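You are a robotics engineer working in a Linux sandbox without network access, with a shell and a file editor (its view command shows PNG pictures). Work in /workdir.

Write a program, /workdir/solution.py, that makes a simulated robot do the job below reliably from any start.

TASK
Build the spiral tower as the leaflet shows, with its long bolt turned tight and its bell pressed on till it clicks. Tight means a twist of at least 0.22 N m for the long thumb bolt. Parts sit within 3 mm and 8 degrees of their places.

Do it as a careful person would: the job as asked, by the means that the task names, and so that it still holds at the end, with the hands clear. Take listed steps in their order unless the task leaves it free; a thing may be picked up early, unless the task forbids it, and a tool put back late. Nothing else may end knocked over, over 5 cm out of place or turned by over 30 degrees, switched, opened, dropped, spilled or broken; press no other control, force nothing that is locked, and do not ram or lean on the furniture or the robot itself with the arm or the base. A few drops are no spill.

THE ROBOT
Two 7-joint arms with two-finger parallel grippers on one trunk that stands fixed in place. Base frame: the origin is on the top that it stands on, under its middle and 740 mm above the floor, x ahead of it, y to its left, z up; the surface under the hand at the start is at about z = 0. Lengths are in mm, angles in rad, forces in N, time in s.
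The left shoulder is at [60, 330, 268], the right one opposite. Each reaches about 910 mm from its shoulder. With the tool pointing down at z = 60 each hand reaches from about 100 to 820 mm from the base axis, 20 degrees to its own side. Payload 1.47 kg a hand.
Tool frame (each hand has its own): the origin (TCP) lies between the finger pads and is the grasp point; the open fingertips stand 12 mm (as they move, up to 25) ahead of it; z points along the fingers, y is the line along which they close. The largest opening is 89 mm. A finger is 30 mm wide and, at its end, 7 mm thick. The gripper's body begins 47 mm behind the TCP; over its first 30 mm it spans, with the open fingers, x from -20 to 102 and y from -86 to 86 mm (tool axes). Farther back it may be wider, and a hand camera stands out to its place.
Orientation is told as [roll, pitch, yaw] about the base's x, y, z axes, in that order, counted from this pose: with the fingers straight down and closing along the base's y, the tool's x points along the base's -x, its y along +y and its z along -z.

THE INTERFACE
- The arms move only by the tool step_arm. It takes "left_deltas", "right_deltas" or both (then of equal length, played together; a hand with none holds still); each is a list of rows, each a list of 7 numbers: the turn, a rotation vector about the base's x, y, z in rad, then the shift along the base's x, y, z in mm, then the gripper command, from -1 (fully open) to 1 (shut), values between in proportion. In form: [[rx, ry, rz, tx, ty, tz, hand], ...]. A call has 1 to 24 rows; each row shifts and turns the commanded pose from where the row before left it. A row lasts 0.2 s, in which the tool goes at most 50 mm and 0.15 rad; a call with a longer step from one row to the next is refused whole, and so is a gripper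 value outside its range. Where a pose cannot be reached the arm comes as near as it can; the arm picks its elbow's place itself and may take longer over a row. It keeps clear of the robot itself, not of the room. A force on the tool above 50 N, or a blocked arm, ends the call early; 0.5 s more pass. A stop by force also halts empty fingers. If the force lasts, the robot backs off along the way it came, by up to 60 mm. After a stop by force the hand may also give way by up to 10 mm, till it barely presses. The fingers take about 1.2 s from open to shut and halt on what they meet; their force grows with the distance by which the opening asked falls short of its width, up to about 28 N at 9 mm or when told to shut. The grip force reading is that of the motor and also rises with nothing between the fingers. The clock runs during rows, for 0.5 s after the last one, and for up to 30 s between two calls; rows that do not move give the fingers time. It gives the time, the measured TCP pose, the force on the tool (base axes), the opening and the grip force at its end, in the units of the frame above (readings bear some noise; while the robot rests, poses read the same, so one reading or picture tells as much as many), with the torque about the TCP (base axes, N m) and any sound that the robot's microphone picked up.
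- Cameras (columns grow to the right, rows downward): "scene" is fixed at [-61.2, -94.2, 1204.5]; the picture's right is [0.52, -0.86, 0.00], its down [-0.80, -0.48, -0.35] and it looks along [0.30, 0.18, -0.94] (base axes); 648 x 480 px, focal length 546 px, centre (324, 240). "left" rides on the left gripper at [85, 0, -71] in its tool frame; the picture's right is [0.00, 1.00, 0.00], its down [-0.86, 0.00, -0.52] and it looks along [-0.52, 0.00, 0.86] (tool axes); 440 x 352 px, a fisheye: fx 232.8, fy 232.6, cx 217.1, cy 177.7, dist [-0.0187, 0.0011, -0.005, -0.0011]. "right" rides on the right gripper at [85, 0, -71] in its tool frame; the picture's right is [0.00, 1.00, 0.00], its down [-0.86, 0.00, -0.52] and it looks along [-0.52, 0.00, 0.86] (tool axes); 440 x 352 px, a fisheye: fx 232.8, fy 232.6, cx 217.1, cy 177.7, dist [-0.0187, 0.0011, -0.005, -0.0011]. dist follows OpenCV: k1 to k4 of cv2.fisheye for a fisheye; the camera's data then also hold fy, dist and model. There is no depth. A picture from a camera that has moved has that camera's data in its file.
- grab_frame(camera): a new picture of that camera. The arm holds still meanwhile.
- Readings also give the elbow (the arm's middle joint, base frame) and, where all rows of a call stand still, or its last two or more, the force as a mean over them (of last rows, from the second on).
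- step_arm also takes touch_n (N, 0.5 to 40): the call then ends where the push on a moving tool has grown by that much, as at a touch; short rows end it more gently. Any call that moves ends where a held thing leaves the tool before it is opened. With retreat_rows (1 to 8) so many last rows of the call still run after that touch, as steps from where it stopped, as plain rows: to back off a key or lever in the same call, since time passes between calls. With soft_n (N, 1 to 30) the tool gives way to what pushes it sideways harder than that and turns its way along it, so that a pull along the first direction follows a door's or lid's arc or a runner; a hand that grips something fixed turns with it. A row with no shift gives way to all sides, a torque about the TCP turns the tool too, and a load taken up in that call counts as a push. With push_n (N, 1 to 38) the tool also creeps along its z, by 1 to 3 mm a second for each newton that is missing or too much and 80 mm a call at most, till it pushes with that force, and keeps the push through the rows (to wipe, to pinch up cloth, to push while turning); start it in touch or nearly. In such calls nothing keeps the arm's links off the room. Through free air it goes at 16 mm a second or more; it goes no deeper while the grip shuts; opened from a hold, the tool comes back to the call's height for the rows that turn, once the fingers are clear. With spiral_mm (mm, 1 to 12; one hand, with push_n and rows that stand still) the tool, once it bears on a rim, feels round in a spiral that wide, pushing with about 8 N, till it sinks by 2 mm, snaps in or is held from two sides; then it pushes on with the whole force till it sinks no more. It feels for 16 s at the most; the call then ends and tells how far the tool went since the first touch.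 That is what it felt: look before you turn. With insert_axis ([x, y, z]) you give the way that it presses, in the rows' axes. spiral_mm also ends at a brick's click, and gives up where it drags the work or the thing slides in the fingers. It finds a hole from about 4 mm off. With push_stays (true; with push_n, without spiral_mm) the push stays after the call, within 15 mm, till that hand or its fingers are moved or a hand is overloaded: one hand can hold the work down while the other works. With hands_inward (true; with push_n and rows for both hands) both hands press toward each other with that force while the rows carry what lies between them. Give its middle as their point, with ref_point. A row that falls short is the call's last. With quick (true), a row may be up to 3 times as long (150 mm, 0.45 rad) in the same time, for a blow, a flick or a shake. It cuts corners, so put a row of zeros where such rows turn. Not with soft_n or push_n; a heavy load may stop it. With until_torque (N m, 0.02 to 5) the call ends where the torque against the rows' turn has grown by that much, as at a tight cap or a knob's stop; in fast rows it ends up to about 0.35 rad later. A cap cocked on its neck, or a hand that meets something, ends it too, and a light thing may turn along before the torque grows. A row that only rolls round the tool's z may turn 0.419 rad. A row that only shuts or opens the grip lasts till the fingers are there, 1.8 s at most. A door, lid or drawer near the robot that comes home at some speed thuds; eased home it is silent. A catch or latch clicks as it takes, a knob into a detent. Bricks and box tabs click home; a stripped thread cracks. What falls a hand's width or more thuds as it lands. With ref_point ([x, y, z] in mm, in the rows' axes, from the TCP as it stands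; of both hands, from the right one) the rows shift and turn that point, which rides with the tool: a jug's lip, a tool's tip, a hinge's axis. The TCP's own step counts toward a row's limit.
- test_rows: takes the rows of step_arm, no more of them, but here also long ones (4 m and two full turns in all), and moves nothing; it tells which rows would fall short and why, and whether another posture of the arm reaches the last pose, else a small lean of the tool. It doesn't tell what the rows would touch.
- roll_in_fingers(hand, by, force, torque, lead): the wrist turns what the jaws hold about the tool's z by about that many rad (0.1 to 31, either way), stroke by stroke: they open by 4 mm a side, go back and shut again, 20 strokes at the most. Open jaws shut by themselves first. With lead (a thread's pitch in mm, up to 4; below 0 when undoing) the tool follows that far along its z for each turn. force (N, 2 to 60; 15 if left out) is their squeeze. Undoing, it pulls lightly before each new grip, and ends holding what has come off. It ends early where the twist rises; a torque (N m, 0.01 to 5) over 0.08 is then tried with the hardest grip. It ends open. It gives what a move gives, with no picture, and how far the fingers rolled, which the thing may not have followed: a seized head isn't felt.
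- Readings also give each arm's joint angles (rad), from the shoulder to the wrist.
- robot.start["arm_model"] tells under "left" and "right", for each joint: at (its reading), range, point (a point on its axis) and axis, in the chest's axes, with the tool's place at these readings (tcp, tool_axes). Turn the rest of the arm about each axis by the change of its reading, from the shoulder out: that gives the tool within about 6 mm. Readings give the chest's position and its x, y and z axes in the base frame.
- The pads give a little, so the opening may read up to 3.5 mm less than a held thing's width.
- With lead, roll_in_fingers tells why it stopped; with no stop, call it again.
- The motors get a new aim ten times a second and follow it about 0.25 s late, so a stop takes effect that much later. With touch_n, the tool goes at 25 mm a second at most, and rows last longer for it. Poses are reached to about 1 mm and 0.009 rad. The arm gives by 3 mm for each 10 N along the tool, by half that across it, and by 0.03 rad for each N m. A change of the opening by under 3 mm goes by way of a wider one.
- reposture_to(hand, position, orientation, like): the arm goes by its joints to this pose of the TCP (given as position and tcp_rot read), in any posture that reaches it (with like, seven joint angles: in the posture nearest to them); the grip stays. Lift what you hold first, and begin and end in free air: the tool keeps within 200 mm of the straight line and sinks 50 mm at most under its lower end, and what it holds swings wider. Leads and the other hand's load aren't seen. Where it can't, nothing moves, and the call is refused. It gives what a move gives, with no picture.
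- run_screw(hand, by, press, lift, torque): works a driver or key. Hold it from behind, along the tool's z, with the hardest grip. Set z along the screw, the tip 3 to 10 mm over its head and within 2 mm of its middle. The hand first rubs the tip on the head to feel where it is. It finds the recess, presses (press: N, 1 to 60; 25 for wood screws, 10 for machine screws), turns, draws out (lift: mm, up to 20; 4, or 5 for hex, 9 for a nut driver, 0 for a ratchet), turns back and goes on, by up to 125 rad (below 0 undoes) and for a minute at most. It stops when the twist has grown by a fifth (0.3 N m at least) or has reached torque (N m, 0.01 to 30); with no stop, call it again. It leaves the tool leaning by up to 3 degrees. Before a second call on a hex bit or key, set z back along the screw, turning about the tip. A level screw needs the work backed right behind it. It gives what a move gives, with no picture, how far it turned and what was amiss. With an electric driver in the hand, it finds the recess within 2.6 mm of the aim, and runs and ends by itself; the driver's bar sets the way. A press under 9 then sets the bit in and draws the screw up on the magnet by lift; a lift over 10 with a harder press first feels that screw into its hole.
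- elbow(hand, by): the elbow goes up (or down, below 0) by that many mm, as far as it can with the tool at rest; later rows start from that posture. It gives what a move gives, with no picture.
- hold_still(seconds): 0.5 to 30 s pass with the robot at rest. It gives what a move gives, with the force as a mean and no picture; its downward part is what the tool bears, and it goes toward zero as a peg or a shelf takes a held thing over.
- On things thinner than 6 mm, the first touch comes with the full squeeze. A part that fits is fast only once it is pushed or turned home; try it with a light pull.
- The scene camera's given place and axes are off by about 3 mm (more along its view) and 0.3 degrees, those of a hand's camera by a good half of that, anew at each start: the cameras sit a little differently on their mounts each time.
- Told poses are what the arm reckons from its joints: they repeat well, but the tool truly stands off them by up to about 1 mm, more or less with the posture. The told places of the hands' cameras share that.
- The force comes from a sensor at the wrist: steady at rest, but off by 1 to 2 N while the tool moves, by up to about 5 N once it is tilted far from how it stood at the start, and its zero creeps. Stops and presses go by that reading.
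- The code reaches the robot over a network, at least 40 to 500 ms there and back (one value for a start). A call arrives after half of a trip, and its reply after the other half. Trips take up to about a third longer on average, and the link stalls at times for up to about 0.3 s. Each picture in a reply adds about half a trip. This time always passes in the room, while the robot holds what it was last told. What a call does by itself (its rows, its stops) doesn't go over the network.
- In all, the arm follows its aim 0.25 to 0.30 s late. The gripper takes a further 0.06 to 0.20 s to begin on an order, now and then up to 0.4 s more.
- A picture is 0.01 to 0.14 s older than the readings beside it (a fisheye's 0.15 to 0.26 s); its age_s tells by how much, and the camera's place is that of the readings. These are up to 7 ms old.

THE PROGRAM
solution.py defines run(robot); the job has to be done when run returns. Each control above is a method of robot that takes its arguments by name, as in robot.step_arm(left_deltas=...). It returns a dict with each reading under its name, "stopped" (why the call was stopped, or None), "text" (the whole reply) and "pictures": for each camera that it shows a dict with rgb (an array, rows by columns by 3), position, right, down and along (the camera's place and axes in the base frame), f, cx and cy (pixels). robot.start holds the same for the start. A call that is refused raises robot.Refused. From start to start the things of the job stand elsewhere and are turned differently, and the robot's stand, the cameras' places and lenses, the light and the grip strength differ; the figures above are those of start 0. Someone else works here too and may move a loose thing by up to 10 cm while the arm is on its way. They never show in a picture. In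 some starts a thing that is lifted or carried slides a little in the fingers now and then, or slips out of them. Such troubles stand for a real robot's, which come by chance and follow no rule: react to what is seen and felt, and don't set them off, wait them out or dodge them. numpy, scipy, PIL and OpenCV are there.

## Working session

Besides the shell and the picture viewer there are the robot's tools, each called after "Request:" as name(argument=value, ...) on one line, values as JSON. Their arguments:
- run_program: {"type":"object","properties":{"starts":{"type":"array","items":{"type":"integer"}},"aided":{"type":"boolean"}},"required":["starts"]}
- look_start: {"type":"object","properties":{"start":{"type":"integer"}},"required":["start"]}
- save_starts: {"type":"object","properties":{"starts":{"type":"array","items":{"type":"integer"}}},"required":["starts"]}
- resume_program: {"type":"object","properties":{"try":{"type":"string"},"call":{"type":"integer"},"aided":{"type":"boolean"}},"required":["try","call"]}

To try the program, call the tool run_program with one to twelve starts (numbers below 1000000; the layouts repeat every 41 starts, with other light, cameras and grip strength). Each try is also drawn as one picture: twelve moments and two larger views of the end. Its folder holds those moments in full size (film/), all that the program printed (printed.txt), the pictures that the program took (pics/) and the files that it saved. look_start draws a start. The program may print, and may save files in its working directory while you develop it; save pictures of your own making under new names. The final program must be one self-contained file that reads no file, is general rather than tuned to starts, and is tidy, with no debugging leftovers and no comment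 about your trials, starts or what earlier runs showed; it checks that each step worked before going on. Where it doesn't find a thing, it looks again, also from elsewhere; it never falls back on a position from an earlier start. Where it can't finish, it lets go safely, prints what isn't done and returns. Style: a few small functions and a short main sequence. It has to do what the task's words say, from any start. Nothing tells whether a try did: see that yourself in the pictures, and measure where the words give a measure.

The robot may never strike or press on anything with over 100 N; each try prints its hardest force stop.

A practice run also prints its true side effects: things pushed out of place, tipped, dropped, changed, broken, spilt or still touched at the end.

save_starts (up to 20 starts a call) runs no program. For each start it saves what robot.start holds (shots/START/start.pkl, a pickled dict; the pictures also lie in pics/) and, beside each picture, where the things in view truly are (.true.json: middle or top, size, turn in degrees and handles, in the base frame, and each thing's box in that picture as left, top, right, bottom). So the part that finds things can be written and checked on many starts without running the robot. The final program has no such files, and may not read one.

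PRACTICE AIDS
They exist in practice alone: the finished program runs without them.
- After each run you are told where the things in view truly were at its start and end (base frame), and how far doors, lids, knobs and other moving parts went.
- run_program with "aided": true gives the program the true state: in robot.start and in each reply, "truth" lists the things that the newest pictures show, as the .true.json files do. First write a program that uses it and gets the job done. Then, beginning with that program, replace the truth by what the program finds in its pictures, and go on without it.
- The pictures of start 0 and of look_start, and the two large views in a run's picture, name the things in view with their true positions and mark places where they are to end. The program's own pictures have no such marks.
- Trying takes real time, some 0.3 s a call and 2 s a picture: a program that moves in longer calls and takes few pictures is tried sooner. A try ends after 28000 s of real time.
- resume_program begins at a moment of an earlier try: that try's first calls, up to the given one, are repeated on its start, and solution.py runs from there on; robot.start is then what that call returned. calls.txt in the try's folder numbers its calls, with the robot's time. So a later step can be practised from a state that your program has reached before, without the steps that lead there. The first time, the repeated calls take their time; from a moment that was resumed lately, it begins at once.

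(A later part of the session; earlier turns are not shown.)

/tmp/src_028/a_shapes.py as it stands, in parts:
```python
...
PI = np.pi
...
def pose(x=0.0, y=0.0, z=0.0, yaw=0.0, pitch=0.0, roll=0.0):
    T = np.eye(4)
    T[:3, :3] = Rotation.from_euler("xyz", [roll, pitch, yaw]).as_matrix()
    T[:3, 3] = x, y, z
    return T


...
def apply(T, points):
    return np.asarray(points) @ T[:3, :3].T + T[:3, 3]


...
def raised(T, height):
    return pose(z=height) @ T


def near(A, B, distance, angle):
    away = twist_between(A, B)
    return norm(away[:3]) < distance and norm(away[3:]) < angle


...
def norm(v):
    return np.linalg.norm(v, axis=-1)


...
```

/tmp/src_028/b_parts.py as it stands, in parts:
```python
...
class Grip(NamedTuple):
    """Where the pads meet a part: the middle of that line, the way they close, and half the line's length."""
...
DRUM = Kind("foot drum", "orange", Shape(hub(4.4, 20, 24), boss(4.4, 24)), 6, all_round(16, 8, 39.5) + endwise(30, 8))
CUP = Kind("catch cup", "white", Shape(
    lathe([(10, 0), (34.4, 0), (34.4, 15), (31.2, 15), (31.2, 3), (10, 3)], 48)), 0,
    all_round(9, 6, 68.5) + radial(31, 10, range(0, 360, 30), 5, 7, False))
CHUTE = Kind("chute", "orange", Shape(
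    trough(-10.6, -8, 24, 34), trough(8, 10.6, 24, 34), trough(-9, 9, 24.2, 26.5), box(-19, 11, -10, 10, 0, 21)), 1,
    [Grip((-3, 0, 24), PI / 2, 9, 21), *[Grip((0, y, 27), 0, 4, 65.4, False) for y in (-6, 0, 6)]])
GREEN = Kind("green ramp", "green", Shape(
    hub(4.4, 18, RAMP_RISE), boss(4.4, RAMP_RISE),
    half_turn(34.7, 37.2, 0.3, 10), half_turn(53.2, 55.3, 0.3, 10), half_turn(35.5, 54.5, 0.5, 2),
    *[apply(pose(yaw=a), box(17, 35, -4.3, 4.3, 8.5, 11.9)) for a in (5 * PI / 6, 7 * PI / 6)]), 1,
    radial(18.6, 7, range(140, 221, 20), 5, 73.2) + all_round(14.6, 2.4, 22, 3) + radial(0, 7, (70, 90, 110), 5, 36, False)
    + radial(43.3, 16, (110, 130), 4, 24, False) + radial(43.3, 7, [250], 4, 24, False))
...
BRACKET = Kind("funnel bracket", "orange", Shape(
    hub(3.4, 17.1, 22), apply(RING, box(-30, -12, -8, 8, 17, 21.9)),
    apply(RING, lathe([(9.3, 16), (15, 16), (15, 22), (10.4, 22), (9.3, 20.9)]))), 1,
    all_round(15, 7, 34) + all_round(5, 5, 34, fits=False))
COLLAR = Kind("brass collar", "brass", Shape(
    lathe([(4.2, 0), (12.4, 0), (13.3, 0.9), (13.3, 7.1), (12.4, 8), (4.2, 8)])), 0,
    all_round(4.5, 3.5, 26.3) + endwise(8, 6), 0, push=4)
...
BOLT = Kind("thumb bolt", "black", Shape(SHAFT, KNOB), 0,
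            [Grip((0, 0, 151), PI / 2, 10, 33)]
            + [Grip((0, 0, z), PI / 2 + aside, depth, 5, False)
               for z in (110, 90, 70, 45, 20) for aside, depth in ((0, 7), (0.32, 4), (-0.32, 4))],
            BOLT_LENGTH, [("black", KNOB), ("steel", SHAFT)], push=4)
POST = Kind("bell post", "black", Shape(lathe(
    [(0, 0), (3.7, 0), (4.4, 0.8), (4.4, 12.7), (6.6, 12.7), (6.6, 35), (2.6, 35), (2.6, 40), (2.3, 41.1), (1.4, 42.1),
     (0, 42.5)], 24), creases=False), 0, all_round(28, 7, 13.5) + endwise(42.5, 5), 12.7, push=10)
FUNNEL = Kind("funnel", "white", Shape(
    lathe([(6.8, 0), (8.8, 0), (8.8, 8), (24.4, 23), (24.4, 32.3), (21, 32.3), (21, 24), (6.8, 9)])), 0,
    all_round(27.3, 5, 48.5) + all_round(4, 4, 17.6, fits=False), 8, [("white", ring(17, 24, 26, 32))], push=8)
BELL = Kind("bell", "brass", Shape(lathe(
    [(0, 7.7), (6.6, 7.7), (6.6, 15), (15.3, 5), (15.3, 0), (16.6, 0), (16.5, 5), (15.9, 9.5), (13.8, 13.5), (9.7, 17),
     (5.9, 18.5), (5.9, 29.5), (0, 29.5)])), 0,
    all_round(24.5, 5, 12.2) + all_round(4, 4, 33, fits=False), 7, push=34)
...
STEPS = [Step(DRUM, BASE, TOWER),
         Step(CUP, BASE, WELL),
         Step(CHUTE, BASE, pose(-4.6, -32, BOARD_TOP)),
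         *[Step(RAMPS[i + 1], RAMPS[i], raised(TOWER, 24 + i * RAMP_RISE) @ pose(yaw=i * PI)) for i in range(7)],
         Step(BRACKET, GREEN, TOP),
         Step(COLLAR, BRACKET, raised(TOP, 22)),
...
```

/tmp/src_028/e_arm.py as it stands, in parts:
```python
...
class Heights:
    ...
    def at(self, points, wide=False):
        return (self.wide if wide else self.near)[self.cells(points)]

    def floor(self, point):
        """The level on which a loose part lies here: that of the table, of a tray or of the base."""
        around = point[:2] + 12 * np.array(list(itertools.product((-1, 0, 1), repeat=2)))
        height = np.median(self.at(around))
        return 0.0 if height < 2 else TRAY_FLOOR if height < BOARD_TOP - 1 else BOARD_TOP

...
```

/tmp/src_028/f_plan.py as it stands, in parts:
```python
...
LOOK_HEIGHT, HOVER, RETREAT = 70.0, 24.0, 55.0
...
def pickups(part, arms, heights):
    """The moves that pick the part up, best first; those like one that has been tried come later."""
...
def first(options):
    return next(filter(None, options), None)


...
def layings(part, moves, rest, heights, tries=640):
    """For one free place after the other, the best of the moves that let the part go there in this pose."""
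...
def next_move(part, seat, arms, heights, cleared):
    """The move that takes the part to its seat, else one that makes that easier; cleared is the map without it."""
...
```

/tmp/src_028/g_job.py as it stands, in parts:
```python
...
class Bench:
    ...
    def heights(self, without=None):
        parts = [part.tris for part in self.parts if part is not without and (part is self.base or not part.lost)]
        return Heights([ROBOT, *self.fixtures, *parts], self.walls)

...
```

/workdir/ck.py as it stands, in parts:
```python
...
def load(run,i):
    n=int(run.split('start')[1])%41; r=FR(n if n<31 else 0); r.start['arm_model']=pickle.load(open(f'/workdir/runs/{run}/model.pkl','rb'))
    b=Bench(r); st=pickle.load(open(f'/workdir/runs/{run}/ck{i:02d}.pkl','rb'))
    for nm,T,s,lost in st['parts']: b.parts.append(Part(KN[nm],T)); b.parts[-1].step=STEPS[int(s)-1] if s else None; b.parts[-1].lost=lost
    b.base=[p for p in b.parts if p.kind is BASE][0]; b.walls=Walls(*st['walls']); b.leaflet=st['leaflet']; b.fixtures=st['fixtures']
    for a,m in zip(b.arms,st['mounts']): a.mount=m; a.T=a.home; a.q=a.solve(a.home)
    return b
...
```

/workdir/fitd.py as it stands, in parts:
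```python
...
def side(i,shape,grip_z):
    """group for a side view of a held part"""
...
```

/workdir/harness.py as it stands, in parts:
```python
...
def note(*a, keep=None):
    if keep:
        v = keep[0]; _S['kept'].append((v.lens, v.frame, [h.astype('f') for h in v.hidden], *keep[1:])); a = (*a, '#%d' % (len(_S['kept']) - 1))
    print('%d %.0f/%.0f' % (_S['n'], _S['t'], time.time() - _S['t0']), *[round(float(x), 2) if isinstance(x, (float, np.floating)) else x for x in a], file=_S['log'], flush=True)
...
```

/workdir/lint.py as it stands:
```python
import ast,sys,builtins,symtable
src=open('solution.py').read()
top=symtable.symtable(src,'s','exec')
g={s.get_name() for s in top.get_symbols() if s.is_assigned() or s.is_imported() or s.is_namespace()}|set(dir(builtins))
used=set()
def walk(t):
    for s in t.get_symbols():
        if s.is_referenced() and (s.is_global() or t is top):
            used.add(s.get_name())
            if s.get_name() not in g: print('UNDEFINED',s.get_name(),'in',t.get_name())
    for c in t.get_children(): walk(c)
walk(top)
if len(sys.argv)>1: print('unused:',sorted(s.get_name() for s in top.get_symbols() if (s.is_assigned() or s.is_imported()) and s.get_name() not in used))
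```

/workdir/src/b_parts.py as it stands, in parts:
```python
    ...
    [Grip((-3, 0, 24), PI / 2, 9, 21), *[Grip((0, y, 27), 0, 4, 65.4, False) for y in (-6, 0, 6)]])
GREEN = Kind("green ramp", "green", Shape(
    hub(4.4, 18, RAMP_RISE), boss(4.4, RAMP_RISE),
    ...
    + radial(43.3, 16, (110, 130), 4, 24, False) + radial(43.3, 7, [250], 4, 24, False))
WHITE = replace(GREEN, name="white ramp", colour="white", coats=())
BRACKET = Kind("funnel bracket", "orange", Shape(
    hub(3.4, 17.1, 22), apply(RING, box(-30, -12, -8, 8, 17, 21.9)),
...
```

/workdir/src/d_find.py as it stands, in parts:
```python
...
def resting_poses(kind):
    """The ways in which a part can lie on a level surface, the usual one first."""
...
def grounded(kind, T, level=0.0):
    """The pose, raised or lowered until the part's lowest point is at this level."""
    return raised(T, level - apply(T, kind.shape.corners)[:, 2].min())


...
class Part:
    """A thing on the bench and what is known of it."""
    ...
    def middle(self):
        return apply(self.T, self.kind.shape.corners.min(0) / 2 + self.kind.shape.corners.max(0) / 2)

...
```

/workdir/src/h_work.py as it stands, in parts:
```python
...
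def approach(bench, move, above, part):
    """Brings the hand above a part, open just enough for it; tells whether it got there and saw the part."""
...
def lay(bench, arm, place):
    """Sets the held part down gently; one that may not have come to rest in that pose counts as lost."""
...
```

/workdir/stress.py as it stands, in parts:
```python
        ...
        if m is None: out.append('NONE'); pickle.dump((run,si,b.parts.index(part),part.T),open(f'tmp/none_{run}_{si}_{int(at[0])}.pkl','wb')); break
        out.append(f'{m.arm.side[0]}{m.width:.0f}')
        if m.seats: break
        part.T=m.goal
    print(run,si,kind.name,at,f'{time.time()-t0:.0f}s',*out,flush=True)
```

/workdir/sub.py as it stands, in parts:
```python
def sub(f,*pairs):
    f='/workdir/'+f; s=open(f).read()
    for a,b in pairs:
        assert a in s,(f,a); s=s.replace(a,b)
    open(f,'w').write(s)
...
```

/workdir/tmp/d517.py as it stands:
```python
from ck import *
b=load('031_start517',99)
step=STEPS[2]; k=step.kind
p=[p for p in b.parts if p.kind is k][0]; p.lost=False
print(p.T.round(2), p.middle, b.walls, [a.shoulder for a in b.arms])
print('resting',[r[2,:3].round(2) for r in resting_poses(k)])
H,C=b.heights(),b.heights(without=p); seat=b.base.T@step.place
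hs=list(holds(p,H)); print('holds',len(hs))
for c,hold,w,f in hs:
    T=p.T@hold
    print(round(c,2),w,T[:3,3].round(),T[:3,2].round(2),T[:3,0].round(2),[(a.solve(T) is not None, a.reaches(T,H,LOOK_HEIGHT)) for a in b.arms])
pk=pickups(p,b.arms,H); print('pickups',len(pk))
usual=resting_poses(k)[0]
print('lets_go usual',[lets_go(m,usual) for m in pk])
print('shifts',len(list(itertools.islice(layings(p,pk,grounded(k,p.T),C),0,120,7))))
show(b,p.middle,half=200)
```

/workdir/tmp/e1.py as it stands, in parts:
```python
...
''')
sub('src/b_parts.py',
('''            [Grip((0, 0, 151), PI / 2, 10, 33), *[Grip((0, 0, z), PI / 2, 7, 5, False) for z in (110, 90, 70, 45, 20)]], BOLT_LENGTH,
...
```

View /workdir/tmp/h.png

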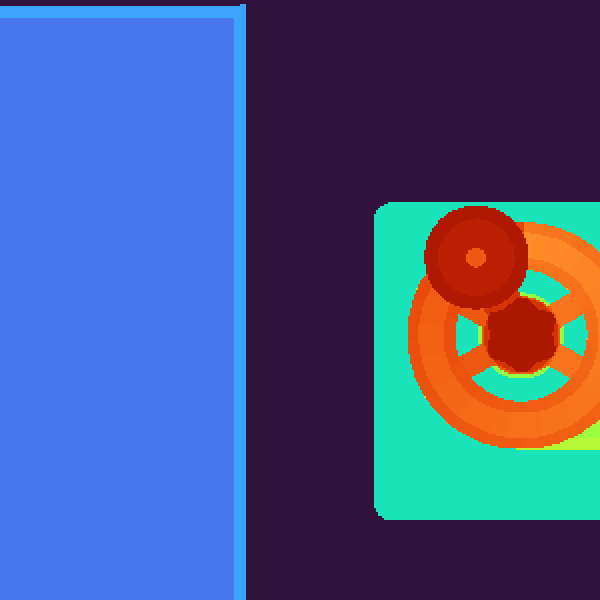

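```bash
cd /workdir && echo $PYTHONPATH; cat py; OMP_NUM_THREADS=1 PYTHONPATH=.:$PYTHONPATH python tmp/d517.py
```

```text
#!/bin/bash
cd /workdir; PYTHONPATH=/workdir:$PYTHONPATH exec python "$@"
[[  0.24   0.01  -0.97 493.13]
 [  0.97  -0.     0.24 -31.49]
 [  0.    -1.    -0.01  10.41]
 [  0.     0.     0.     1.  ]] [476.63 -27.39  10.22] Walls(right=np.float64(-578.0), left=np.float64(670.0), front=np.float64(718.0)) [array([ 60.2, 330. , 268. ]), array([  60.2, -330. ,  268. ])]
resting [array([0., 0., 1.]), array([0.  , 1.  , 0.03]), array([ 0.  , -1.  ,  0.03]), array([-0.07, -0.  , -1.  ]), array([0.87, 0.  , 0.5 ])]
holds 0
pickups 0
lets_go usual []
shifts 0
```

View /workdir/tmp/h.png

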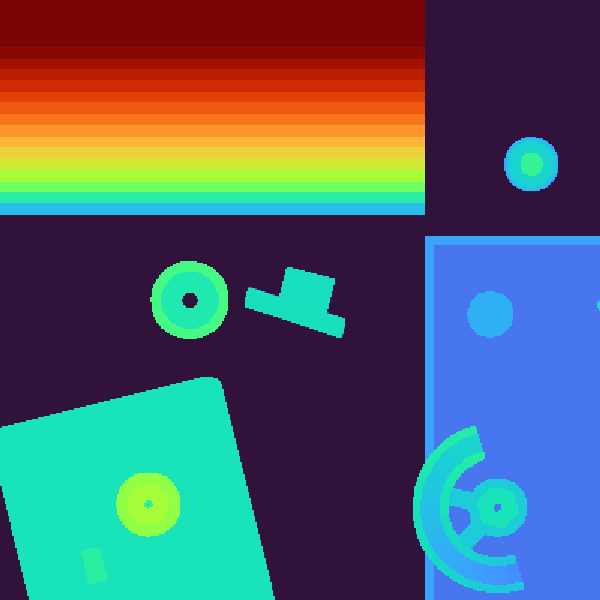

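```bash
cd /workdir && cat src/a_shapes.py; grep -n "def resting_poses" -A32 src/d_find.py
```

```text
import contextlib
import copy
import functools
import itertools
import re
from dataclasses import dataclass, replace
from typing import NamedTuple

import cv2
import numpy as np
from scipy.spatial import ConvexHull
from scipy.spatial.transform import Rotation

PI = np.pi
UP = np.array([0.0, 0.0, 1.0])


# ---------------------------------------------------------------- poses

def pose(x=0.0, y=0.0, z=0.0, yaw=0.0, pitch=0.0, roll=0.0):
    T = np.eye(4)
    T[:3, :3] = Rotation.from_euler("xyz", [roll, pitch, yaw]).as_matrix()
    T[:3, 3] = x, y, z
    return T


def inv(T):
    return np.linalg.inv(T)


def apply(T, points):
    return np.asarray(points) @ T[:3, :3].T + T[:3, 3]


def nudged(T, twist):
    """T shifted by twist[:3] and turned about its own origin by twist[3:], in base axes."""
    N = T.copy()
    N[:3, :3] = Rotation.from_rotvec(twist[3:]).as_matrix() @ T[:3, :3]
    N[:3, 3] += twist[:3]
    return N


def twist_between(A, B):
    return np.r_[B[:3, 3] - A[:3, 3], Rotation.from_matrix(B[:3, :3] @ A[:3, :3].T).as_rotvec()]


def raised(T, height):
    return pose(z=height) @ T


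def near(A, B, distance, angle):
    away = twist_between(A, B)
    return norm(away[:3]) < distance and norm(away[3:]) < angle


def at_least(T, level):
    return raised(T, max(0, level - T[2, 3]))


def wrap(angle):
    return (angle + PI) % (2 * PI) - PI


def heading(T):
    return np.arctan2(T[1, 0], T[0, 0])


def norm(v):
    return np.linalg.norm(v, axis=-1)


# ---------------------------------------------------------------- shapes

def loft(sections, closed=False):
    """Outward triangles of the solid through a row of equally long loops."""
    a = np.asarray(sections, float)
    b = np.roll(a, -1, 0)
    caps = []
    if not closed:
        caps = [[s[0], s[i], s[i + 1]] for s in (a[0][::-1], a[-1]) for i in range(1, len(s) - 1)]
        a, b = a[:-1], b[:-1]
    c, d = np.roll(a, -1, 1), np.roll(b, -1, 1)
    tris = np.concatenate([np.stack(t, 2).reshape(-1, 3, 3) for t in ((a, c, d), (a, d, b))]
                          + [np.reshape(caps, (-1, 3, 3))])
    return tris if np.linalg.det(tris).sum() > 0 else tris[:, ::-1]


def lathe(profile, sides=32, x=0.0, y=0.0):
    """The solid swept by a loop of (radius, height) about an upright axis."""
    angles = PI / 2 + np.arange(sides) * 2 * PI / sides
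    return loft([[(x + r * np.cos(a), y + r * np.sin(a), z) for r, z in profile] for a in angles], True)


def ring(inner, outer, z0, z1, **where):
    return lathe([(inner, z0), (outer, z0), (outer, z1), (inner, z1)], **where)


def box(x0, x1, y0, y1, z0, z1):
    return loft([[(x0, y0, z), (x1, y0, z), (x1, y1, z), (x0, y1, z)] for z in (z0, z1)])


class Shape:
    """Triangles, and points along the edges at which a picture can show a line; without creases, its outlines only."""

    def __init__(self, *solids, spacing=1.5, creases=True):
        tris = np.concatenate(solids)
        normals = np.cross(tris[:, 1] - tris[:, 0], tris[:, 2] - tris[:, 0])
        keep = norm(normals) > 1e-6
        self.tris, self.normals = tris[keep], normals[keep] / norm(normals[keep])[:, None]
        self.corners = np.unique(self.tris.reshape(-1, 3).round(3), axis=0)
        self.centre = np.average(self.tris.sum(1) / 4, 0, np.linalg.det(self.tris))
        faces, rows = {}, []
        for tri, normal in zip(self.tris.round(3) + 0.0, self.normals):
            for a, b in zip(tri, np.roll(tri, 1, 0)):
                faces[(*a, *b)] = normal
        for ends, left in faces.items():
            right = faces.get(ends[3:] + ends[:3])
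            if right is not None and ends[:3] < ends[3:] and left @ right < 0.998:
                a, b = np.reshape(ends, (2, 3))
                count = max(1, round(norm(b - a) / spacing))
                rows += [(a + (b - a) * (i + 0.5) / count, (b - a) / norm(b - a), left, right)
                         for i in range(count)]
        self.points, self.tangents, self.left, self.right = np.swapaxes(rows, 0, 1)
        self.sharp = creases & (np.sum(self.left * self.right, 1) < 0.8)
163:def resting_poses(kind):
164-    """The ways in which a part can lie on a level surface, the usual one first."""
165-    middle, faces = kind.shape.centre, ConvexHull(kind.shape.corners).equations
166-    heights = -faces[:, :3] @ middle - faces[:, 3]
167-    downs = [] if kind is BOLT else [-UP]
168-    for down, height in sorted(zip(faces[:, :3], heights), key=lambda face: face[1]):
169-        stable = np.all(faces[:, :3] @ (middle + height * down) + faces[:, 3] < 0.01)
170-        if kind.turns != 1:
171-            down = np.array([-norm(down[:2]), 0, down[2]])
172-        if stable and all(down @ other < 0.85 for other in downs):
173-            downs.append(down)
174-    return [grounded(kind, pose(pitch=-np.arccos(np.clip(-z, -1, 1))) @ pose(yaw=PI - np.arctan2(y, x - 1e-9)))
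175-            for x, y, z in downs]
176-
177-
178-def grounded(kind, T, level=0.0):
179-    """The pose, raised or lowered until the part's lowest point is at this level."""
180-    return raised(T, level - apply(T, kind.shape.corners)[:, 2].min())
181-
182-
183-def unspun(kind, T):
184-    """The same pose told more plainly: a round part on its side has its x up, and the collar is never upside down."""
185-    T = T @ pose(z=8, roll=PI) if kind is COLLAR and T[2, 2] < 0 else T
186-    return T @ pose(yaw=np.arctan2(T[2, 1], T[2, 0])) if not kind.turns and abs(T[2, 2]) < 0.9 else T
187-
188-
189-def lies_as_usual(kind, T):
190-    return resting_poses(kind)[0][2, :3] @ T[2, :3] > 0.98
191-
192-
193-class Part:
194-    """A thing on the bench and what is known of it."""
195-
```

```bash
cd /workdir && cp -r src /tmp/src_031 && cat > tmp/e2.py <<'E'
from sub import *
sub('src/b_parts.py',('''    [Grip((-3, 0, 24), PI / 2, 9, 21), *[Grip((0, y, 27), 0, 4, 65.4, False) for y in (-6, 0, 6)]])''',
'''    [Grip((-3, 0, 24), PI / 2, 9, 21), Grip((-4, 0, 16), PI / 2, 10, 32, False, PI / 2)]
    + [Grip((x, y, z), 0, 4, width, False) for x, z, width in ((0, 27, 65.4), (-4, 5, 30)) for y in (-6, 0, 6)])'''))
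E
cat sub.py; ./py tmp/e2.py; cat > tmp/d517b.py <<'E'
from ck import *
import time
b=load('031_start517',99)
step=STEPS[2]; kind=step.kind
part=[p for p in b.parts if p.kind is kind][0]; part.lost=False
h=b.heights(without=part)
for k in range(5):
    t0=time.time()
    m=next_move(part,b.base.T@step.place,b.arms,b.heights(),h)
    if m is None: print('NONE'); break
    T=part.T@m.hold; G=m.goal@m.hold
    print(m.arm.side,m.width,m.seats,T[:3,3].round(),T[:3,2].round(2),'->',G[:3,3].round(),G[:3,2].round(2),m.goal[2,:3].round(2),m.hold[:3,3].round(1),round(time.time()-t0))
    if m.seats: break
    part.T=m.goal
E
OMP_NUM_THREADS=1 ./py tmp/d517b.py
```

```text
def sub(f,*pairs):
    f='/workdir/'+f; s=open(f).read()
    for a,b in pairs:
        assert a in s,(f,a); s=s.replace(a,b)
    open(f,'w').write(s)
def between(f,a,b,new):
    f='/workdir/'+f; s=open(f).read(); i=s.index(a); j=s.index(b,i) if b else len(s); open(f,'w').write(s[:i]+new+s[j:])
right 32 False [476. -32.  25.] [ 0.01 -0.   -1.  ] -> [384. -23.  26.] [ 0.    0.01 -1.  ] [ 0.   -1.   -0.01] [ -4.  -14.9  16. ] 10
left 65.4 False [375. -46.  26.] [ 0.2   0.8  -0.56] -> [389. -40.  40.] [-0.3   0.49 -0.82] [0. 0. 1.] [  0.  -15.   39.8] 1
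left 21 True [378. -29.  40.] [ 0.  0. -1.] -> [297. 109.  62.] [-0.  0. -1.] [ 0. -0.  1.] [-3.  0. 40.] 0
```

```bash
cd /workdir && cat > fall2.py <<'E'
"""offline: a part slips out just after lifting and lands in a random pose near where it stood; does the planner get it to its seat?"""
from ck import *
import time
rng=np.random.default_rng(int(sys.argv[1])); runs=sys.argv[2:]
def settle(kind,T):
    d=T[2,:3]; P=kind.shape.corners-kind.shape.centre
    for it in range(300):
        C=d+rng.normal(size=(20,3))*.02; C[0]=d; C/=norm(C)[:,None]; d=C[(-(C@P.T).min(1)).argmin()]
    if kind.turns!=1: d=np.array([norm(d[:2]),0,d[2]])
    r=max(resting_poses(kind),key=lambda r:r[2,:3]@d)
    return pose(*Part(kind,T).middle[:2],0,rng.uniform(-PI,PI))@pose(*-Part(kind,r).middle[:2])@r
while 1:
    run=runs[rng.integers(len(runs))]; si=int(rng.choice(eval(os.environ.get('SI','[0,1,2,3,6,10,12,13,14,15]')))); step=STEPS[si]; kind=step.kind
    try: b=load(run,si+(si>12))
    except FileNotFoundError: continue
    ps=[p for p in b.parts if p.kind is kind and not p.step]
    if not ps: continue
    part=ps[rng.integers(len(ps))]; h=b.heights(without=part); T0=part.T; m0=part.middle
    R=resting_poses(kind); ri=int(rng.integers(0 if kind is BOLT else 1,len(R)))
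    if (kind.name,ri) in (('green ramp',2),('green ramp',3),('white ramp',2),('white ramp',3),('funnel bracket',4),('chute',4)): continue
    for _ in range(200):
        a=rng.uniform(0,7); r=rng.uniform(0,60); T=pose(m0[0]+r*np.cos(a),m0[1]+r*np.sin(a),0,rng.uniform(-PI,PI))@pose(*-Part(kind,R[ri]).middle[:2])@R[ri]
        P=apply(T,kind.shape.points)
        if h.at(P).max()<4.1 and np.ptp(h.at(P))<.1: break
    else: continue
    part.T=T1=grounded(kind,T,h.at(P).max()); at=part.middle[:2].round(); out=[]; t0=time.time()
    for k in range(6):
        m=next_move(part,b.base.T@step.place,b.arms,b.heights(),h)
        if m is None: out.append('NONE'); pickle.dump((run,si,b.parts.index(part),part.T),open(f'tmp/fn_{run}_{si}_{int(at[0])}.pkl','wb')); break
        out.append(f'{m.arm.side[0]}{m.width:.0f}')
        if m.seats: break
        part.T=m.goal if any(r[2,:3]@m.goal[2,:3]>.995 for r in R) else raised(settle(kind,m.goal),h.floor(m.goal[:3,3]))
    else: out.append('LOOP')
    print(run,si,kind.name,ri,at,f'{time.time()-t0:.0f}s',*out,flush=True)
E
R=$(cd runs; ls -d 027_* 028_* 030_* 031_* | tr '\n' ' '); (OMP_NUM_THREADS=1 timeout 280 ./py fall2.py 1 $R > tmp/f1.txt 2>&1 & OMP_NUM_THREADS=1 timeout 280 ./py fall2.py 2 $R > tmp/f2.txt 2>&1; wait); cat tmp/f1.txt tmp/f2.txt | wc -l; grep -h "NONE\|LOOP\|Error" tmp/f1.txt tmp/f2.txt
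```

```text
37
027_start30 1 catch cup 2 [ 255. -458.] 0s NONE
031_start432 1 catch cup 2 [ 481. -453.] 0s NONE
```

```bash
cd /workdir && cat tmp/f1.txt tmp/f2.txt | sort -k3,4; cat > tmp/r.py <<'E'
from dev import *
for k in [DRUM,CUP,CHUTE,GREEN,BRACKET,COLLAR,BOLT,POST,FUNNEL,BELL]: print(k.name,[r[2,:3].round(2).tolist() for r in resting_poses(k)])
E
./py tmp/r.py
```

```text
028_start52 15 bell 1 [ 206. -486.] 12s r33 r12
028_start52 15 bell 2 [ 215. -475.] 53s r33 l33 l12
030_start49 15 bell 2 [ 634. -287.] 58s r33 l33 l12
027_start24 13 bell post 1 [ 583. -426.] 8s r14 l14 r14
028_start43 13 bell post 1 [ 498. -487.] 7s r42 r14 r14
030_start98 13 bell post 1 [ 427. -205.] 12s r14 r14 r14
031_start348 13 bell post 1 [ 335. -120.] 3s r14 l14
027_start23 1 catch cup 2 [ 277. -394.] 9s r68 r68
027_start28 1 catch cup 2 [ 302. -241.] 11s r68 r68
027_start30 1 catch cup 2 [ 255. -458.] 0s NONE
027_start30 1 catch cup 2 [ 297. -449.] 10s r68 r68 r68
027_start30 1 catch cup 2 [ 328. -459.] 10s l68 l68
028_start50 1 catch cup 1 [ 140. -475.] 36s r68 r68
028_start55 1 catch cup 1 [125.  67.] 20s l68 r68 l68 r68
030_start87 1 catch cup 1 [ 282. -580.] 31s r68 r68
031_start432 1 catch cup 2 [ 481. -453.] 0s NONE
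031_start465 1 catch cup 1 [107.  86.] 36s l68 l68 l68
031_start304 2 chute 1 [ 489. -553.] 1s r65 r21
030_start59 0 foot drum 2 [ 164. -308.] 5s r40 r40 l40
031_start304 0 foot drum 1 [150.  -0.] 37s l40 r30 r40 r40
031_start304 0 foot drum 2 [162. -49.] 11s r40 r40 r40
031_start258 14 funnel 2 [ 622. -514.] 3s r48 r48
027_start29 10 funnel bracket 2 [ 605. -167.] 10s r34 l34
030_start82 10 funnel bracket 2 [ 339. -155.] 15s r34 l34
031_start258 10 funnel bracket 1 [ 323. -716.] 53s r34 r34 r34
030_start49 3 green ramp 1 [ 316. -220.] 31s r36 r73
027_start26 12 thumb bolt 0 [ 290. -396.] 4s r33 r33
027_start26 12 thumb bolt 1 [ 260. -327.] 3s l5 l33
027_start29 12 thumb bolt 0 [ 538. -310.] 7s r33 l33
027_start29 12 thumb bolt 1 [ 543. -323.] 3s r5 r33
028_start45 12 thumb bolt 2 [ 345. -169.] 1s r33
028_start45 12 thumb bolt 2 [ 358. -237.] 1s l33
030_start49 12 thumb bolt 2 [ 551. -408.] 0s r33
030_start87 12 thumb bolt 0 [ 183. -622.] 5s r33 r33
031_start465 12 thumb bolt 0 [ 567. -207.] 3s r5 l33
028_start45 6 white ramp 4 [361. 489.] 12s l36 l22
028_start54 6 white ramp 4 [100. 491.] 8s l36 l22
foot drum [[0.0, 0.0, 1.0], [0.0, 0.0, -1.0], [1.0, 0.0, 0.0]]
catch cup [[0.0, 0.0, 1.0], [0.0, 0.0, -1.0], [1.0, 0.0, 0.0]]
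chute [[0.0, 0.0, 1.0], [0.0, 1.0, 0.03], [0.0, -1.0, 0.03], [-0.07, -0.0, -1.0], [0.87, 0.0, 0.5]]
green ramp [[0.0, 0.0, 1.0], [0.05, 0.09, -0.99], [-0.95, 0.32, 0.0], [-0.95, -0.32, 0.0], [1.0, 0.09, 0.0]]
funnel bracket [[0.0, 0.0, 1.0], [0.0, 0.0, -1.0], [-0.84, -0.54, 0.0], [0.89, 0.46, 0.0], [-0.38, 0.92, 0.0]]
brass collar [[0.0, 0.0, 1.0], [0.0, 0.0, -1.0], [1.0, 0.0, 0.0]]
thumb bolt [[1.0, 0.0, 0.09], [0.0, 0.0, -1.0], [0.0, 0.0, 1.0]]
bell post [[0.0, 0.0, 1.0], [1.0, 0.0, 0.0]]
funnel [[0.0, 0.0, 1.0], [0.0, 0.0, -1.0], [0.83, 0.0, 0.56]]
bell [[0.0, 0.0, 1.0], [0.9, 0.0, -0.45], [0.0, 0.0, -1.0]]
```

```bash
cd /workdir && cat harness.py build.sh; sed -n '145,160p' runs/031_start517/calls.txt | cut -c1-160
```

```text
# ================= development harness
import pickle, time, traceback, os
np.set_printoptions(precision=2, suppress=True, linewidth=200)
_S = dict(cap=1e9, log=None, kept=[], t=0, n=0, t0=0)
def note(*a, keep=None):
    if keep:
        v = keep[0]; _S['kept'].append((v.lens, v.frame, [h.astype('f') for h in v.hidden], *keep[1:])); a = (*a, '#%d' % (len(_S['kept']) - 1))
    print('%d %.0f/%.0f' % (_S['n'], _S['t'], time.time() - _S['t0']), *[round(float(x), 2) if isinstance(x, (float, np.floating)) else x for x in a], file=_S['log'], flush=True)
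class _Robot:
    def __init__(s, r): s.r = r; s.start = r.start; s.Refused = r.Refused
    def __getattr__(s, name):
        def call(**k):
            try: r = getattr(s.r, name)(**k)
            except s.Refused as e: note('REFUSED', name, e); raise
            _S['n'] += 1
            if 'time_s' in r:
                dt = r['time_s'] - _S['t']; _S['t'] = r['time_s']
                if _S['t'] > _S['cap']: _S['cap'] = 1e9; raise RuntimeError('step took too long')
                extra = [l for l in r['text'].split('\n') if l and not l.startswith(('left_', 'right_', 'time_s', 'chest', 'stops so')) and 'joints allow' not in l]
                extra = [e for e in extra if 'changed by as much as was asked' not in e]
                if extra and extra != _S.get('extra'): note('  >', name, [e[:170 if name != 'roll_in_fingers' else 600] for e in extra])
                _S['extra'] = extra
                if name == 'reposture_to':
                    e = np.array(r[k['hand'] + '_joint angles']) - k['like']
                    if abs(e).max() > .4 or VERBOSE: note('  swing', k['hand'], np.round(k['position']), 'dt', round(dt, 1), 'dq', e)
            return r
        return call
_KINDS = {k.name: k for k in KINDS}
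def _save(b, i):
    st = dict(parts=[(p.kind.name, p.T, [s is p.step for s in STEPS].index(True) + 1 if p.step else 0, p.lost) for p in b.parts], walls=tuple(b.walls), leaflet=b.leaflet, fixtures=b.fixtures,
              mounts=[a.mount for a in b.arms], n=_S['n'], step=i)
    pickle.dump(st, open('ck%02d.pkl' % i, 'wb')); note('=== step', i, _NAMES[min(i, 17)])
def _load(b, f):
    st = pickle.load(open(f, 'rb')); b.parts = []
    for n, T, s, lost in st['parts']: b.parts.append(Part(_KINDS[n], T)); b.parts[-1].step = STEPS[s - 1] if s else None; b.parts[-1].lost = lost
    b.base = [p for p in b.parts if p.kind is BASE][0]; b.walls = Walls(*st['walls']); b.leaflet = st['leaflet']; b.fixtures = st['fixtures']
    for a, m in zip(b.arms, st['mounts']): a.mount = m; a.command = float(np.clip(1 - 2 * a.width / 89, -1, 1))
    _S['n'] = st['n']; return st['step']
_TODO = [t for s in STEPS for t in [(complete, s)] + [(tighten,)] * (s.kind is BOLT)]
_NAMES = [t[1].kind.name if len(t) > 1 else 'tighten' for t in _TODO] + ['end']
def _orbit(b, i):
    ps = [p for p in b.parts if not p.step and (p.lost or p.tried)]
    for p in ps[:1]:
        for dx, dy, t in ((0, 0, 1.57), (-110, 0, 3.14), (0, 110, 1.57), (0, -110, -1.57), (90, 0, 0.8)):
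            v = b.view_from(pose(np.clip(p.middle[0], 230, 480) + dx, p.middle[1] + dy, 290), (t, 2.4, -2.4, 1.57, -1.57))
            if v: note('orbit', keep=(v, p.kind.name, p.T))
def run(robot):
    _S['log'] = open('log.txt', 'w'); _S['t0'] = time.time()
    if RESUME: robot.start.setdefault('arm_model', pickle.load(open(os.path.dirname(RESUME) + '/model.pkl', 'rb')))
    pickle.dump(robot.start['arm_model'], open('model.pkl', 'wb'))
    b = Bench(_Robot(robot)); i = first = 0
    try:
        if RESUME: i = first = _load(b, RESUME)
        else: attempt(b, Bench.survey)
        for i in range(first, min(LAST, len(_TODO))):
            _S['cap'] = (_S['t'] or robot.start['time_s']) + 1100; _save(b, i); attempt(b, *_TODO[i])
        _S['cap'] = 1e9
        _save(b, max(first, min(LAST, len(_TODO))))
        EXTRA(b)
        withdraw(b)
    except Exception as e:
        note(traceback.format_exc()); print('FAILED step', i, repr(e)[:200])
        try: _save(b, 99); _orbit(b, i)
        except Exception: note(traceback.format_exc())
    pickle.dump(_S['kept'], open('kept.pkl', 'wb'))
if 'EXTRA' not in globals():
    def EXTRA(b): pass
#!/bin/bash
# build.sh dev [LAST] [RESUME ck] [extra.py]  |  build.sh final
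cd /workdir
if [ "$1" = final ]; then cat src/*.py | grep -v '# DEV$' > solution.py
else cat src/*.py harness.py $4 > solution.py; echo "LAST=${2:-99}; RESUME='${3:+/workdir/$3}'; VERBOSE=${V:-0}" >> solution.py; fi
python lint.py
145 261.3 s reposture_to
146 265.1 s reposture_to
147 266.0 s step_arm
148 266.2 s grab_frame
149 272.6 s reposture_to
150 273.7 s step_arm
151 274.7 s step_arm
152 274.9 s grab_frame
153 296.4 s reposture_to
154 297.4 s step_arm
155 297.6 s grab_frame
156 301.9 s reposture_to
157 305.5 s reposture_to
158 306.6 s step_arm
159 307.6 s step_arm
160 307.8 s grab_frame
```

```bash
cd /workdir && ./build.sh dev 4 runs/031_start517/ck99.pkl
```

```text
(no output)
```

Request:
resume_program(try="031_start517", call=152)

```text
start 517: the program ran to its end; ended at 279 s after 2 calls; force stops 0; side effects: none; picture: runs/032_start517/film.png
truly, at the start (base frame, mm): spiral tower base middle [298.0, 76.0, 14.0], turned -166.0 degrees; foot drum middle [192.0, -285.0, 15.0], turned 149.0 degrees; catch cup middle [270.0, -479.0, 8.0], turned 147.0 degrees; run-out chute middle [477.0, -29.0, 17.0], turned 30.0 degrees; spiral ramp middle [248.0, 292.0, 15.0], turned 97.0 degrees; spiral ramp middle [344.0, 446.0, 15.0], turned 2.0 degrees; spiral ramp middle [333.0, -144.0, 16.0], turned -73.0 degrees; spiral ramp middle [455.0, 314.0, 15.0], turned 4.0 degrees; spiral ramp middle [441.0, 455.0, 15.0], turned 7.0 degrees; spiral ramp middle [170.0, 436.0, 12.0], turned -74.0 degrees; spiral ramp middle [359.0, 305.0, 15.0], turned 3.0 degrees; funnel bracket middle [295.0, -354.0, 15.0], turned -59.0 degrees; brass collar middle [425.0, -387.0, 8.0], turned 163.0 degrees; ball funnel middle [475.0, 44.0, 16.0],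 turned 97.0 degrees; bell post middle [628.0, -274.0, 22.0], turned -68.0 degrees; long thumb bolt middle [403.0, -264.0, 13.0], turned -66.0 degrees
truly, at the end (base frame, mm): spiral tower base middle [298.0, 76.0, 14.0], turned -166.0 degrees; foot drum middle [340.0, 73.0, 37.0], turned 135.0 degrees; catch cup middle [231.0, 92.0, 30.0], turned -111.0 degrees; run-out chute middle [474.0, -28.0, 17.0], turned 40.0 degrees; spiral ramp middle [248.0, 292.0, 15.0], turned 97.0 degrees; spiral ramp middle [344.0, 446.0, 15.0], turned 2.0 degrees; spiral ramp middle [333.0, -144.0, 16.0], turned -73.0 degrees; spiral ramp middle [455.0, 314.0, 15.0], turned 4.0 degrees; spiral ramp middle [441.0, 455.0, 15.0], turned 7.0 degrees; spiral ramp middle [170.0, 436.0, 12.0], turned -74.0 degrees; spiral ramp middle [359.0, 305.0, 15.0], turned 3.0 degrees; funnel bracket middle [295.0, -354.0, 15.0], turned -59.0 degrees; brass collar middle [425.0, -387.0, 8.0], turned 163.0 degrees; ball funnel middle [475.0, 44.0, 16.0], turned 97.0 degrees; bell post middle [628.0, -274.0, 22.0], turned -68.0 degrees; long thumb bolt middle [403.0, -264.0, 13.0], turned -66.0 degrees
```

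```bash
cd /workdir && cut -c1-220 runs/032_start517/log.txt | head -40; cat runs/032_start517/printed.txt; sed -n '105,135p' runs/031_start517/calls.txt | tr '\n' ';'; tail -5 runs/032_start517/calls.txt; grep -n "step 2" -A22 runs/031_start517/log.txt | cut -c1-200
```

```text
287 0/0 === step 99 end
105 195.3 s step_arm;106 196.2 s step_arm;107 197.2 s step_arm;108 200.5 s step_arm;109 201.6 s step_arm;110 202.8 s step_arm;111 203.7 s step_arm;112 203.9 s grab_frame;113 205.8 s step_arm;114 206.8 s step_arm;115 210.3 s reposture_to;116 213.4 s reposture_to;117 214.3 s step_arm;118 214.5 s grab_frame;119 216.1 s step_arm;120 218.5 s step_arm;121 219.4 s step_arm;122 220.4 s step_arm;123 221.3 s step_arm;124 222.2 s step_arm;125 224.6 s step_arm;126 226.1 s step_arm;127 227.1 s step_arm;128 227.3 s grab_frame;129 229.3 s step_arm;130 230.4 s reposture_to;131 232.4 s step_arm;132 233.7 s step_arm;133 237.1 s reposture_to;134 239.2 s reposture_to;135 243.0 s reposture_to;150 273.3 s step_arm
151 274.2 s step_arm
152 274.4 s grab_frame
153 275.6 s reposture_to
154 279.0 s reposture_to
46:112 204/253 === step 2 chute
47-112 204/254 plan left 1.62 True 21 [-3.    0.   39.98] [ 0.  0. -1.] [294.22 107.8   22.07] 1.0
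48-118 214/261 locate chute [0.66 0.6  0.53 0.47 0.63 0.57] [477.1  -28.88   0.  ] [ 0.07 -0.08  0.    0.   -0.    0.01] #11
49-118 214/261 plan left 0.94 True 21 [-3.   -0.   39.98] [-0. -0. -1.] [294.22 107.8   22.07] 1.0
50-125 225/267 down None [-0.01 -0.   -0.78 -0.    0.    0.  ] [-0.2  0.   0.1]
51-126 226/268 gripped 20.8
52-128 227/271 locate chute [0.53 0.48 0.36 0.32 0.5  0.45] [477.34 -29.34  -0.  ] [ 0.24 -0.46 -0.01  0.   -0.    0.  ] #12
53-130 230/273   > reposture_to ['stopped (left hand): the held thing left the tool; the commanded pose is now the measured one']
54-130 230/273   swing left [297. 108. 129.] dt 1.1 dq [-0.08  0.71  0.04 -0.83 -0.02  0.13 -2.86]
55-130 230/273 TROUBLE stopped (left hand): the held thing left the tool; the commanded pose is now the measured one
56-132 234/276 REFUSED reposture_to it found no way there; nothing moved
57-132 234/276 route True 0 1
58-138 245/285 orange [('chute', 476, -27, 10, 34), ('chute', 475, -28, 10, 33), ('chute', 471, -23, 17, 14), ('chute', 480, -24, 24, 11)]
59-152 275/326 examine chute 16 0.6 395 [476.5  -27.55  10.1 ] [-0.97  0.24 -0.03] #13
60-152 275/326 examine chute 16 0.66 340 [476.5  -27.55  10.1 ] [-0.97  0.24 -0.03] #14
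61-152 275/326 examine chute 16 0.5 392 [476.5  -27.55  10.1 ] [-0.97  0.24 -0.03] #15
62-152 275/326 TROUBLE no grip suits the chute
63-155 297/339 orange [('chute', 476, -27, 10, 34), ('chute', 475, -28, 10, 32), ('chute', 470, -26, 16, 12), ('chute', 479, -27, 24, 9)]
64-169 326/380 examine chute 16 0.6 395 [476.57 -26.99  10.06] [-0.97  0.24 -0.03] #16
65-169 326/380 examine chute 16 0.63 340 [476.57 -26.99  10.06] [-0.97  0.24 -0.03] #17
66-169 326/380 examine chute 16 0.51 392 [476.57 -26.99  10.06] [-0.97  0.24 -0.03] #18
67-169 326/381 TROUBLE no grip suits the chute
68-172 348/394 orange [('chute', 476, -27, 10, 35), ('chute', 475, -28, 10, 32), ('chute', 470, -26, 16, 12), ('chute', 479, -24, 24, 11)]
```

```bash
cd /workdir && cat inject.py; grep "=== step" runs/031_start517/log.txt runs/030_start82/log.txt runs/030_start56/log.txt | grep "step [23] "
```

```text
# ---- fault injection: drop parts on the way
_pick, _dropped, _rng = pick, set(), []
def pick(bench, move, part):
    _pick(bench, move, part)
    if not _rng: _rng.append(np.random.default_rng(int(abs(bench.base.T[0, 3] * 1000)) % 99991))
    rng, arm = _rng[0], move.arm
    if part in _dropped or rng.random() > (.15 if part.kind.shape is GREEN.shape else .4): _dropped.add(part); return
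    _dropped.add(part); heights = bench.heights(without=part); goal = move.goal @ move.hold
    for _ in range(60):
        f, a, tilt = rng.uniform(0, 1) ** 2, rng.uniform(0, 2 * PI), rng.uniform(0, 1)
        T = nudged(arm.T, np.r_[f * (goal - arm.T)[:2, 3], rng.uniform(50, 90 + 100 * f), tilt * np.cos(a), tilt * np.sin(a), 0])
        if arm.reaches(T, heights) and heights.passes(apply(T, arm.outline()), False) and arm.crossing(arm.T, T, heights, False, 0):
            bench.go(arm, T); arm.grip(arm.width + 14); arm.wait(2); arm.grip(0)
            raise Trouble('INJECTED %s at %s tilt %.1f' % (part.kind.name, T[:3, 3].round(), tilt))
runs/031_start517/log.txt:112 204/253 === step 2 chute
runs/030_start82/log.txt:121 201/313 === step 2 chute
runs/030_start82/log.txt:149 247/373 === step 3 green ramp
runs/030_start56/log.txt:104 171/258 === step 2 chute
runs/030_start56/log.txt:156 234/320 === step 3 green ramp
```

```bash
cd /workdir && cat > tmp/inj_side.py <<'E'

# ---- lay the chute on its side first, then allow only one of the new grips for the first pick
_fetch, _pick, _st = fetch, pick, {}
def fetch(bench, part, place):
    if part.kind is CHUTE and not _st:
        _st['all'] = list(CHUTE.grips); h = bench.heights(without=part)
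        k = int(abs(bench.base.T[0, 3] * 10)) % 2
        for _ in range(3):
            m = first(layings(part, pickups(part, bench.arms, bench.heights()), resting_poses(CHUTE)[1 + k], h))
            above = raised(part.T @ m.hold, LOOK_HEIGHT)
            if near(m.arm.T, above, 15, .25): break
            approach(bench, m, above, part)
        _pick(bench, m, part); lay(bench, m.arm, m.goal); part.tried = []
        w = 32 if bench.base.T[1, 3] > 70 and bench.base.T[0, 3] < 300 and bench.base.T[0, 3] > 296 or k else 30
        CHUTE.grips = [g for g in _st['all'] if g.width == w]; note('INJECT laid on side; only', w)
    return _fetch(bench, part, place)
_next = next_move
def next_move(part, *a):
    if part.kind is CHUTE and _st and len(CHUTE.grips) < len(_st['all']):
        only = CHUTE.grips; moves = pickups(part, a[1], a[2]); CHUTE.grips = _st['all']
        m = first(layings(part, moves, resting_poses(CHUTE)[0], a[3])) or first(itertools.islice(layings(part, moves, grounded(CHUTE, part.T), a[3]), 20, 21))
        CHUTE.grips = only; return m
    return _next(part, *a)
def pick(bench, move, part):
    if part.kind is CHUTE and _st: CHUTE.grips = _st['all']
    _pick(bench, move, part)
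E
./build.sh dev 3 "" tmp/inj_side.py
```

```text
(no output)
```

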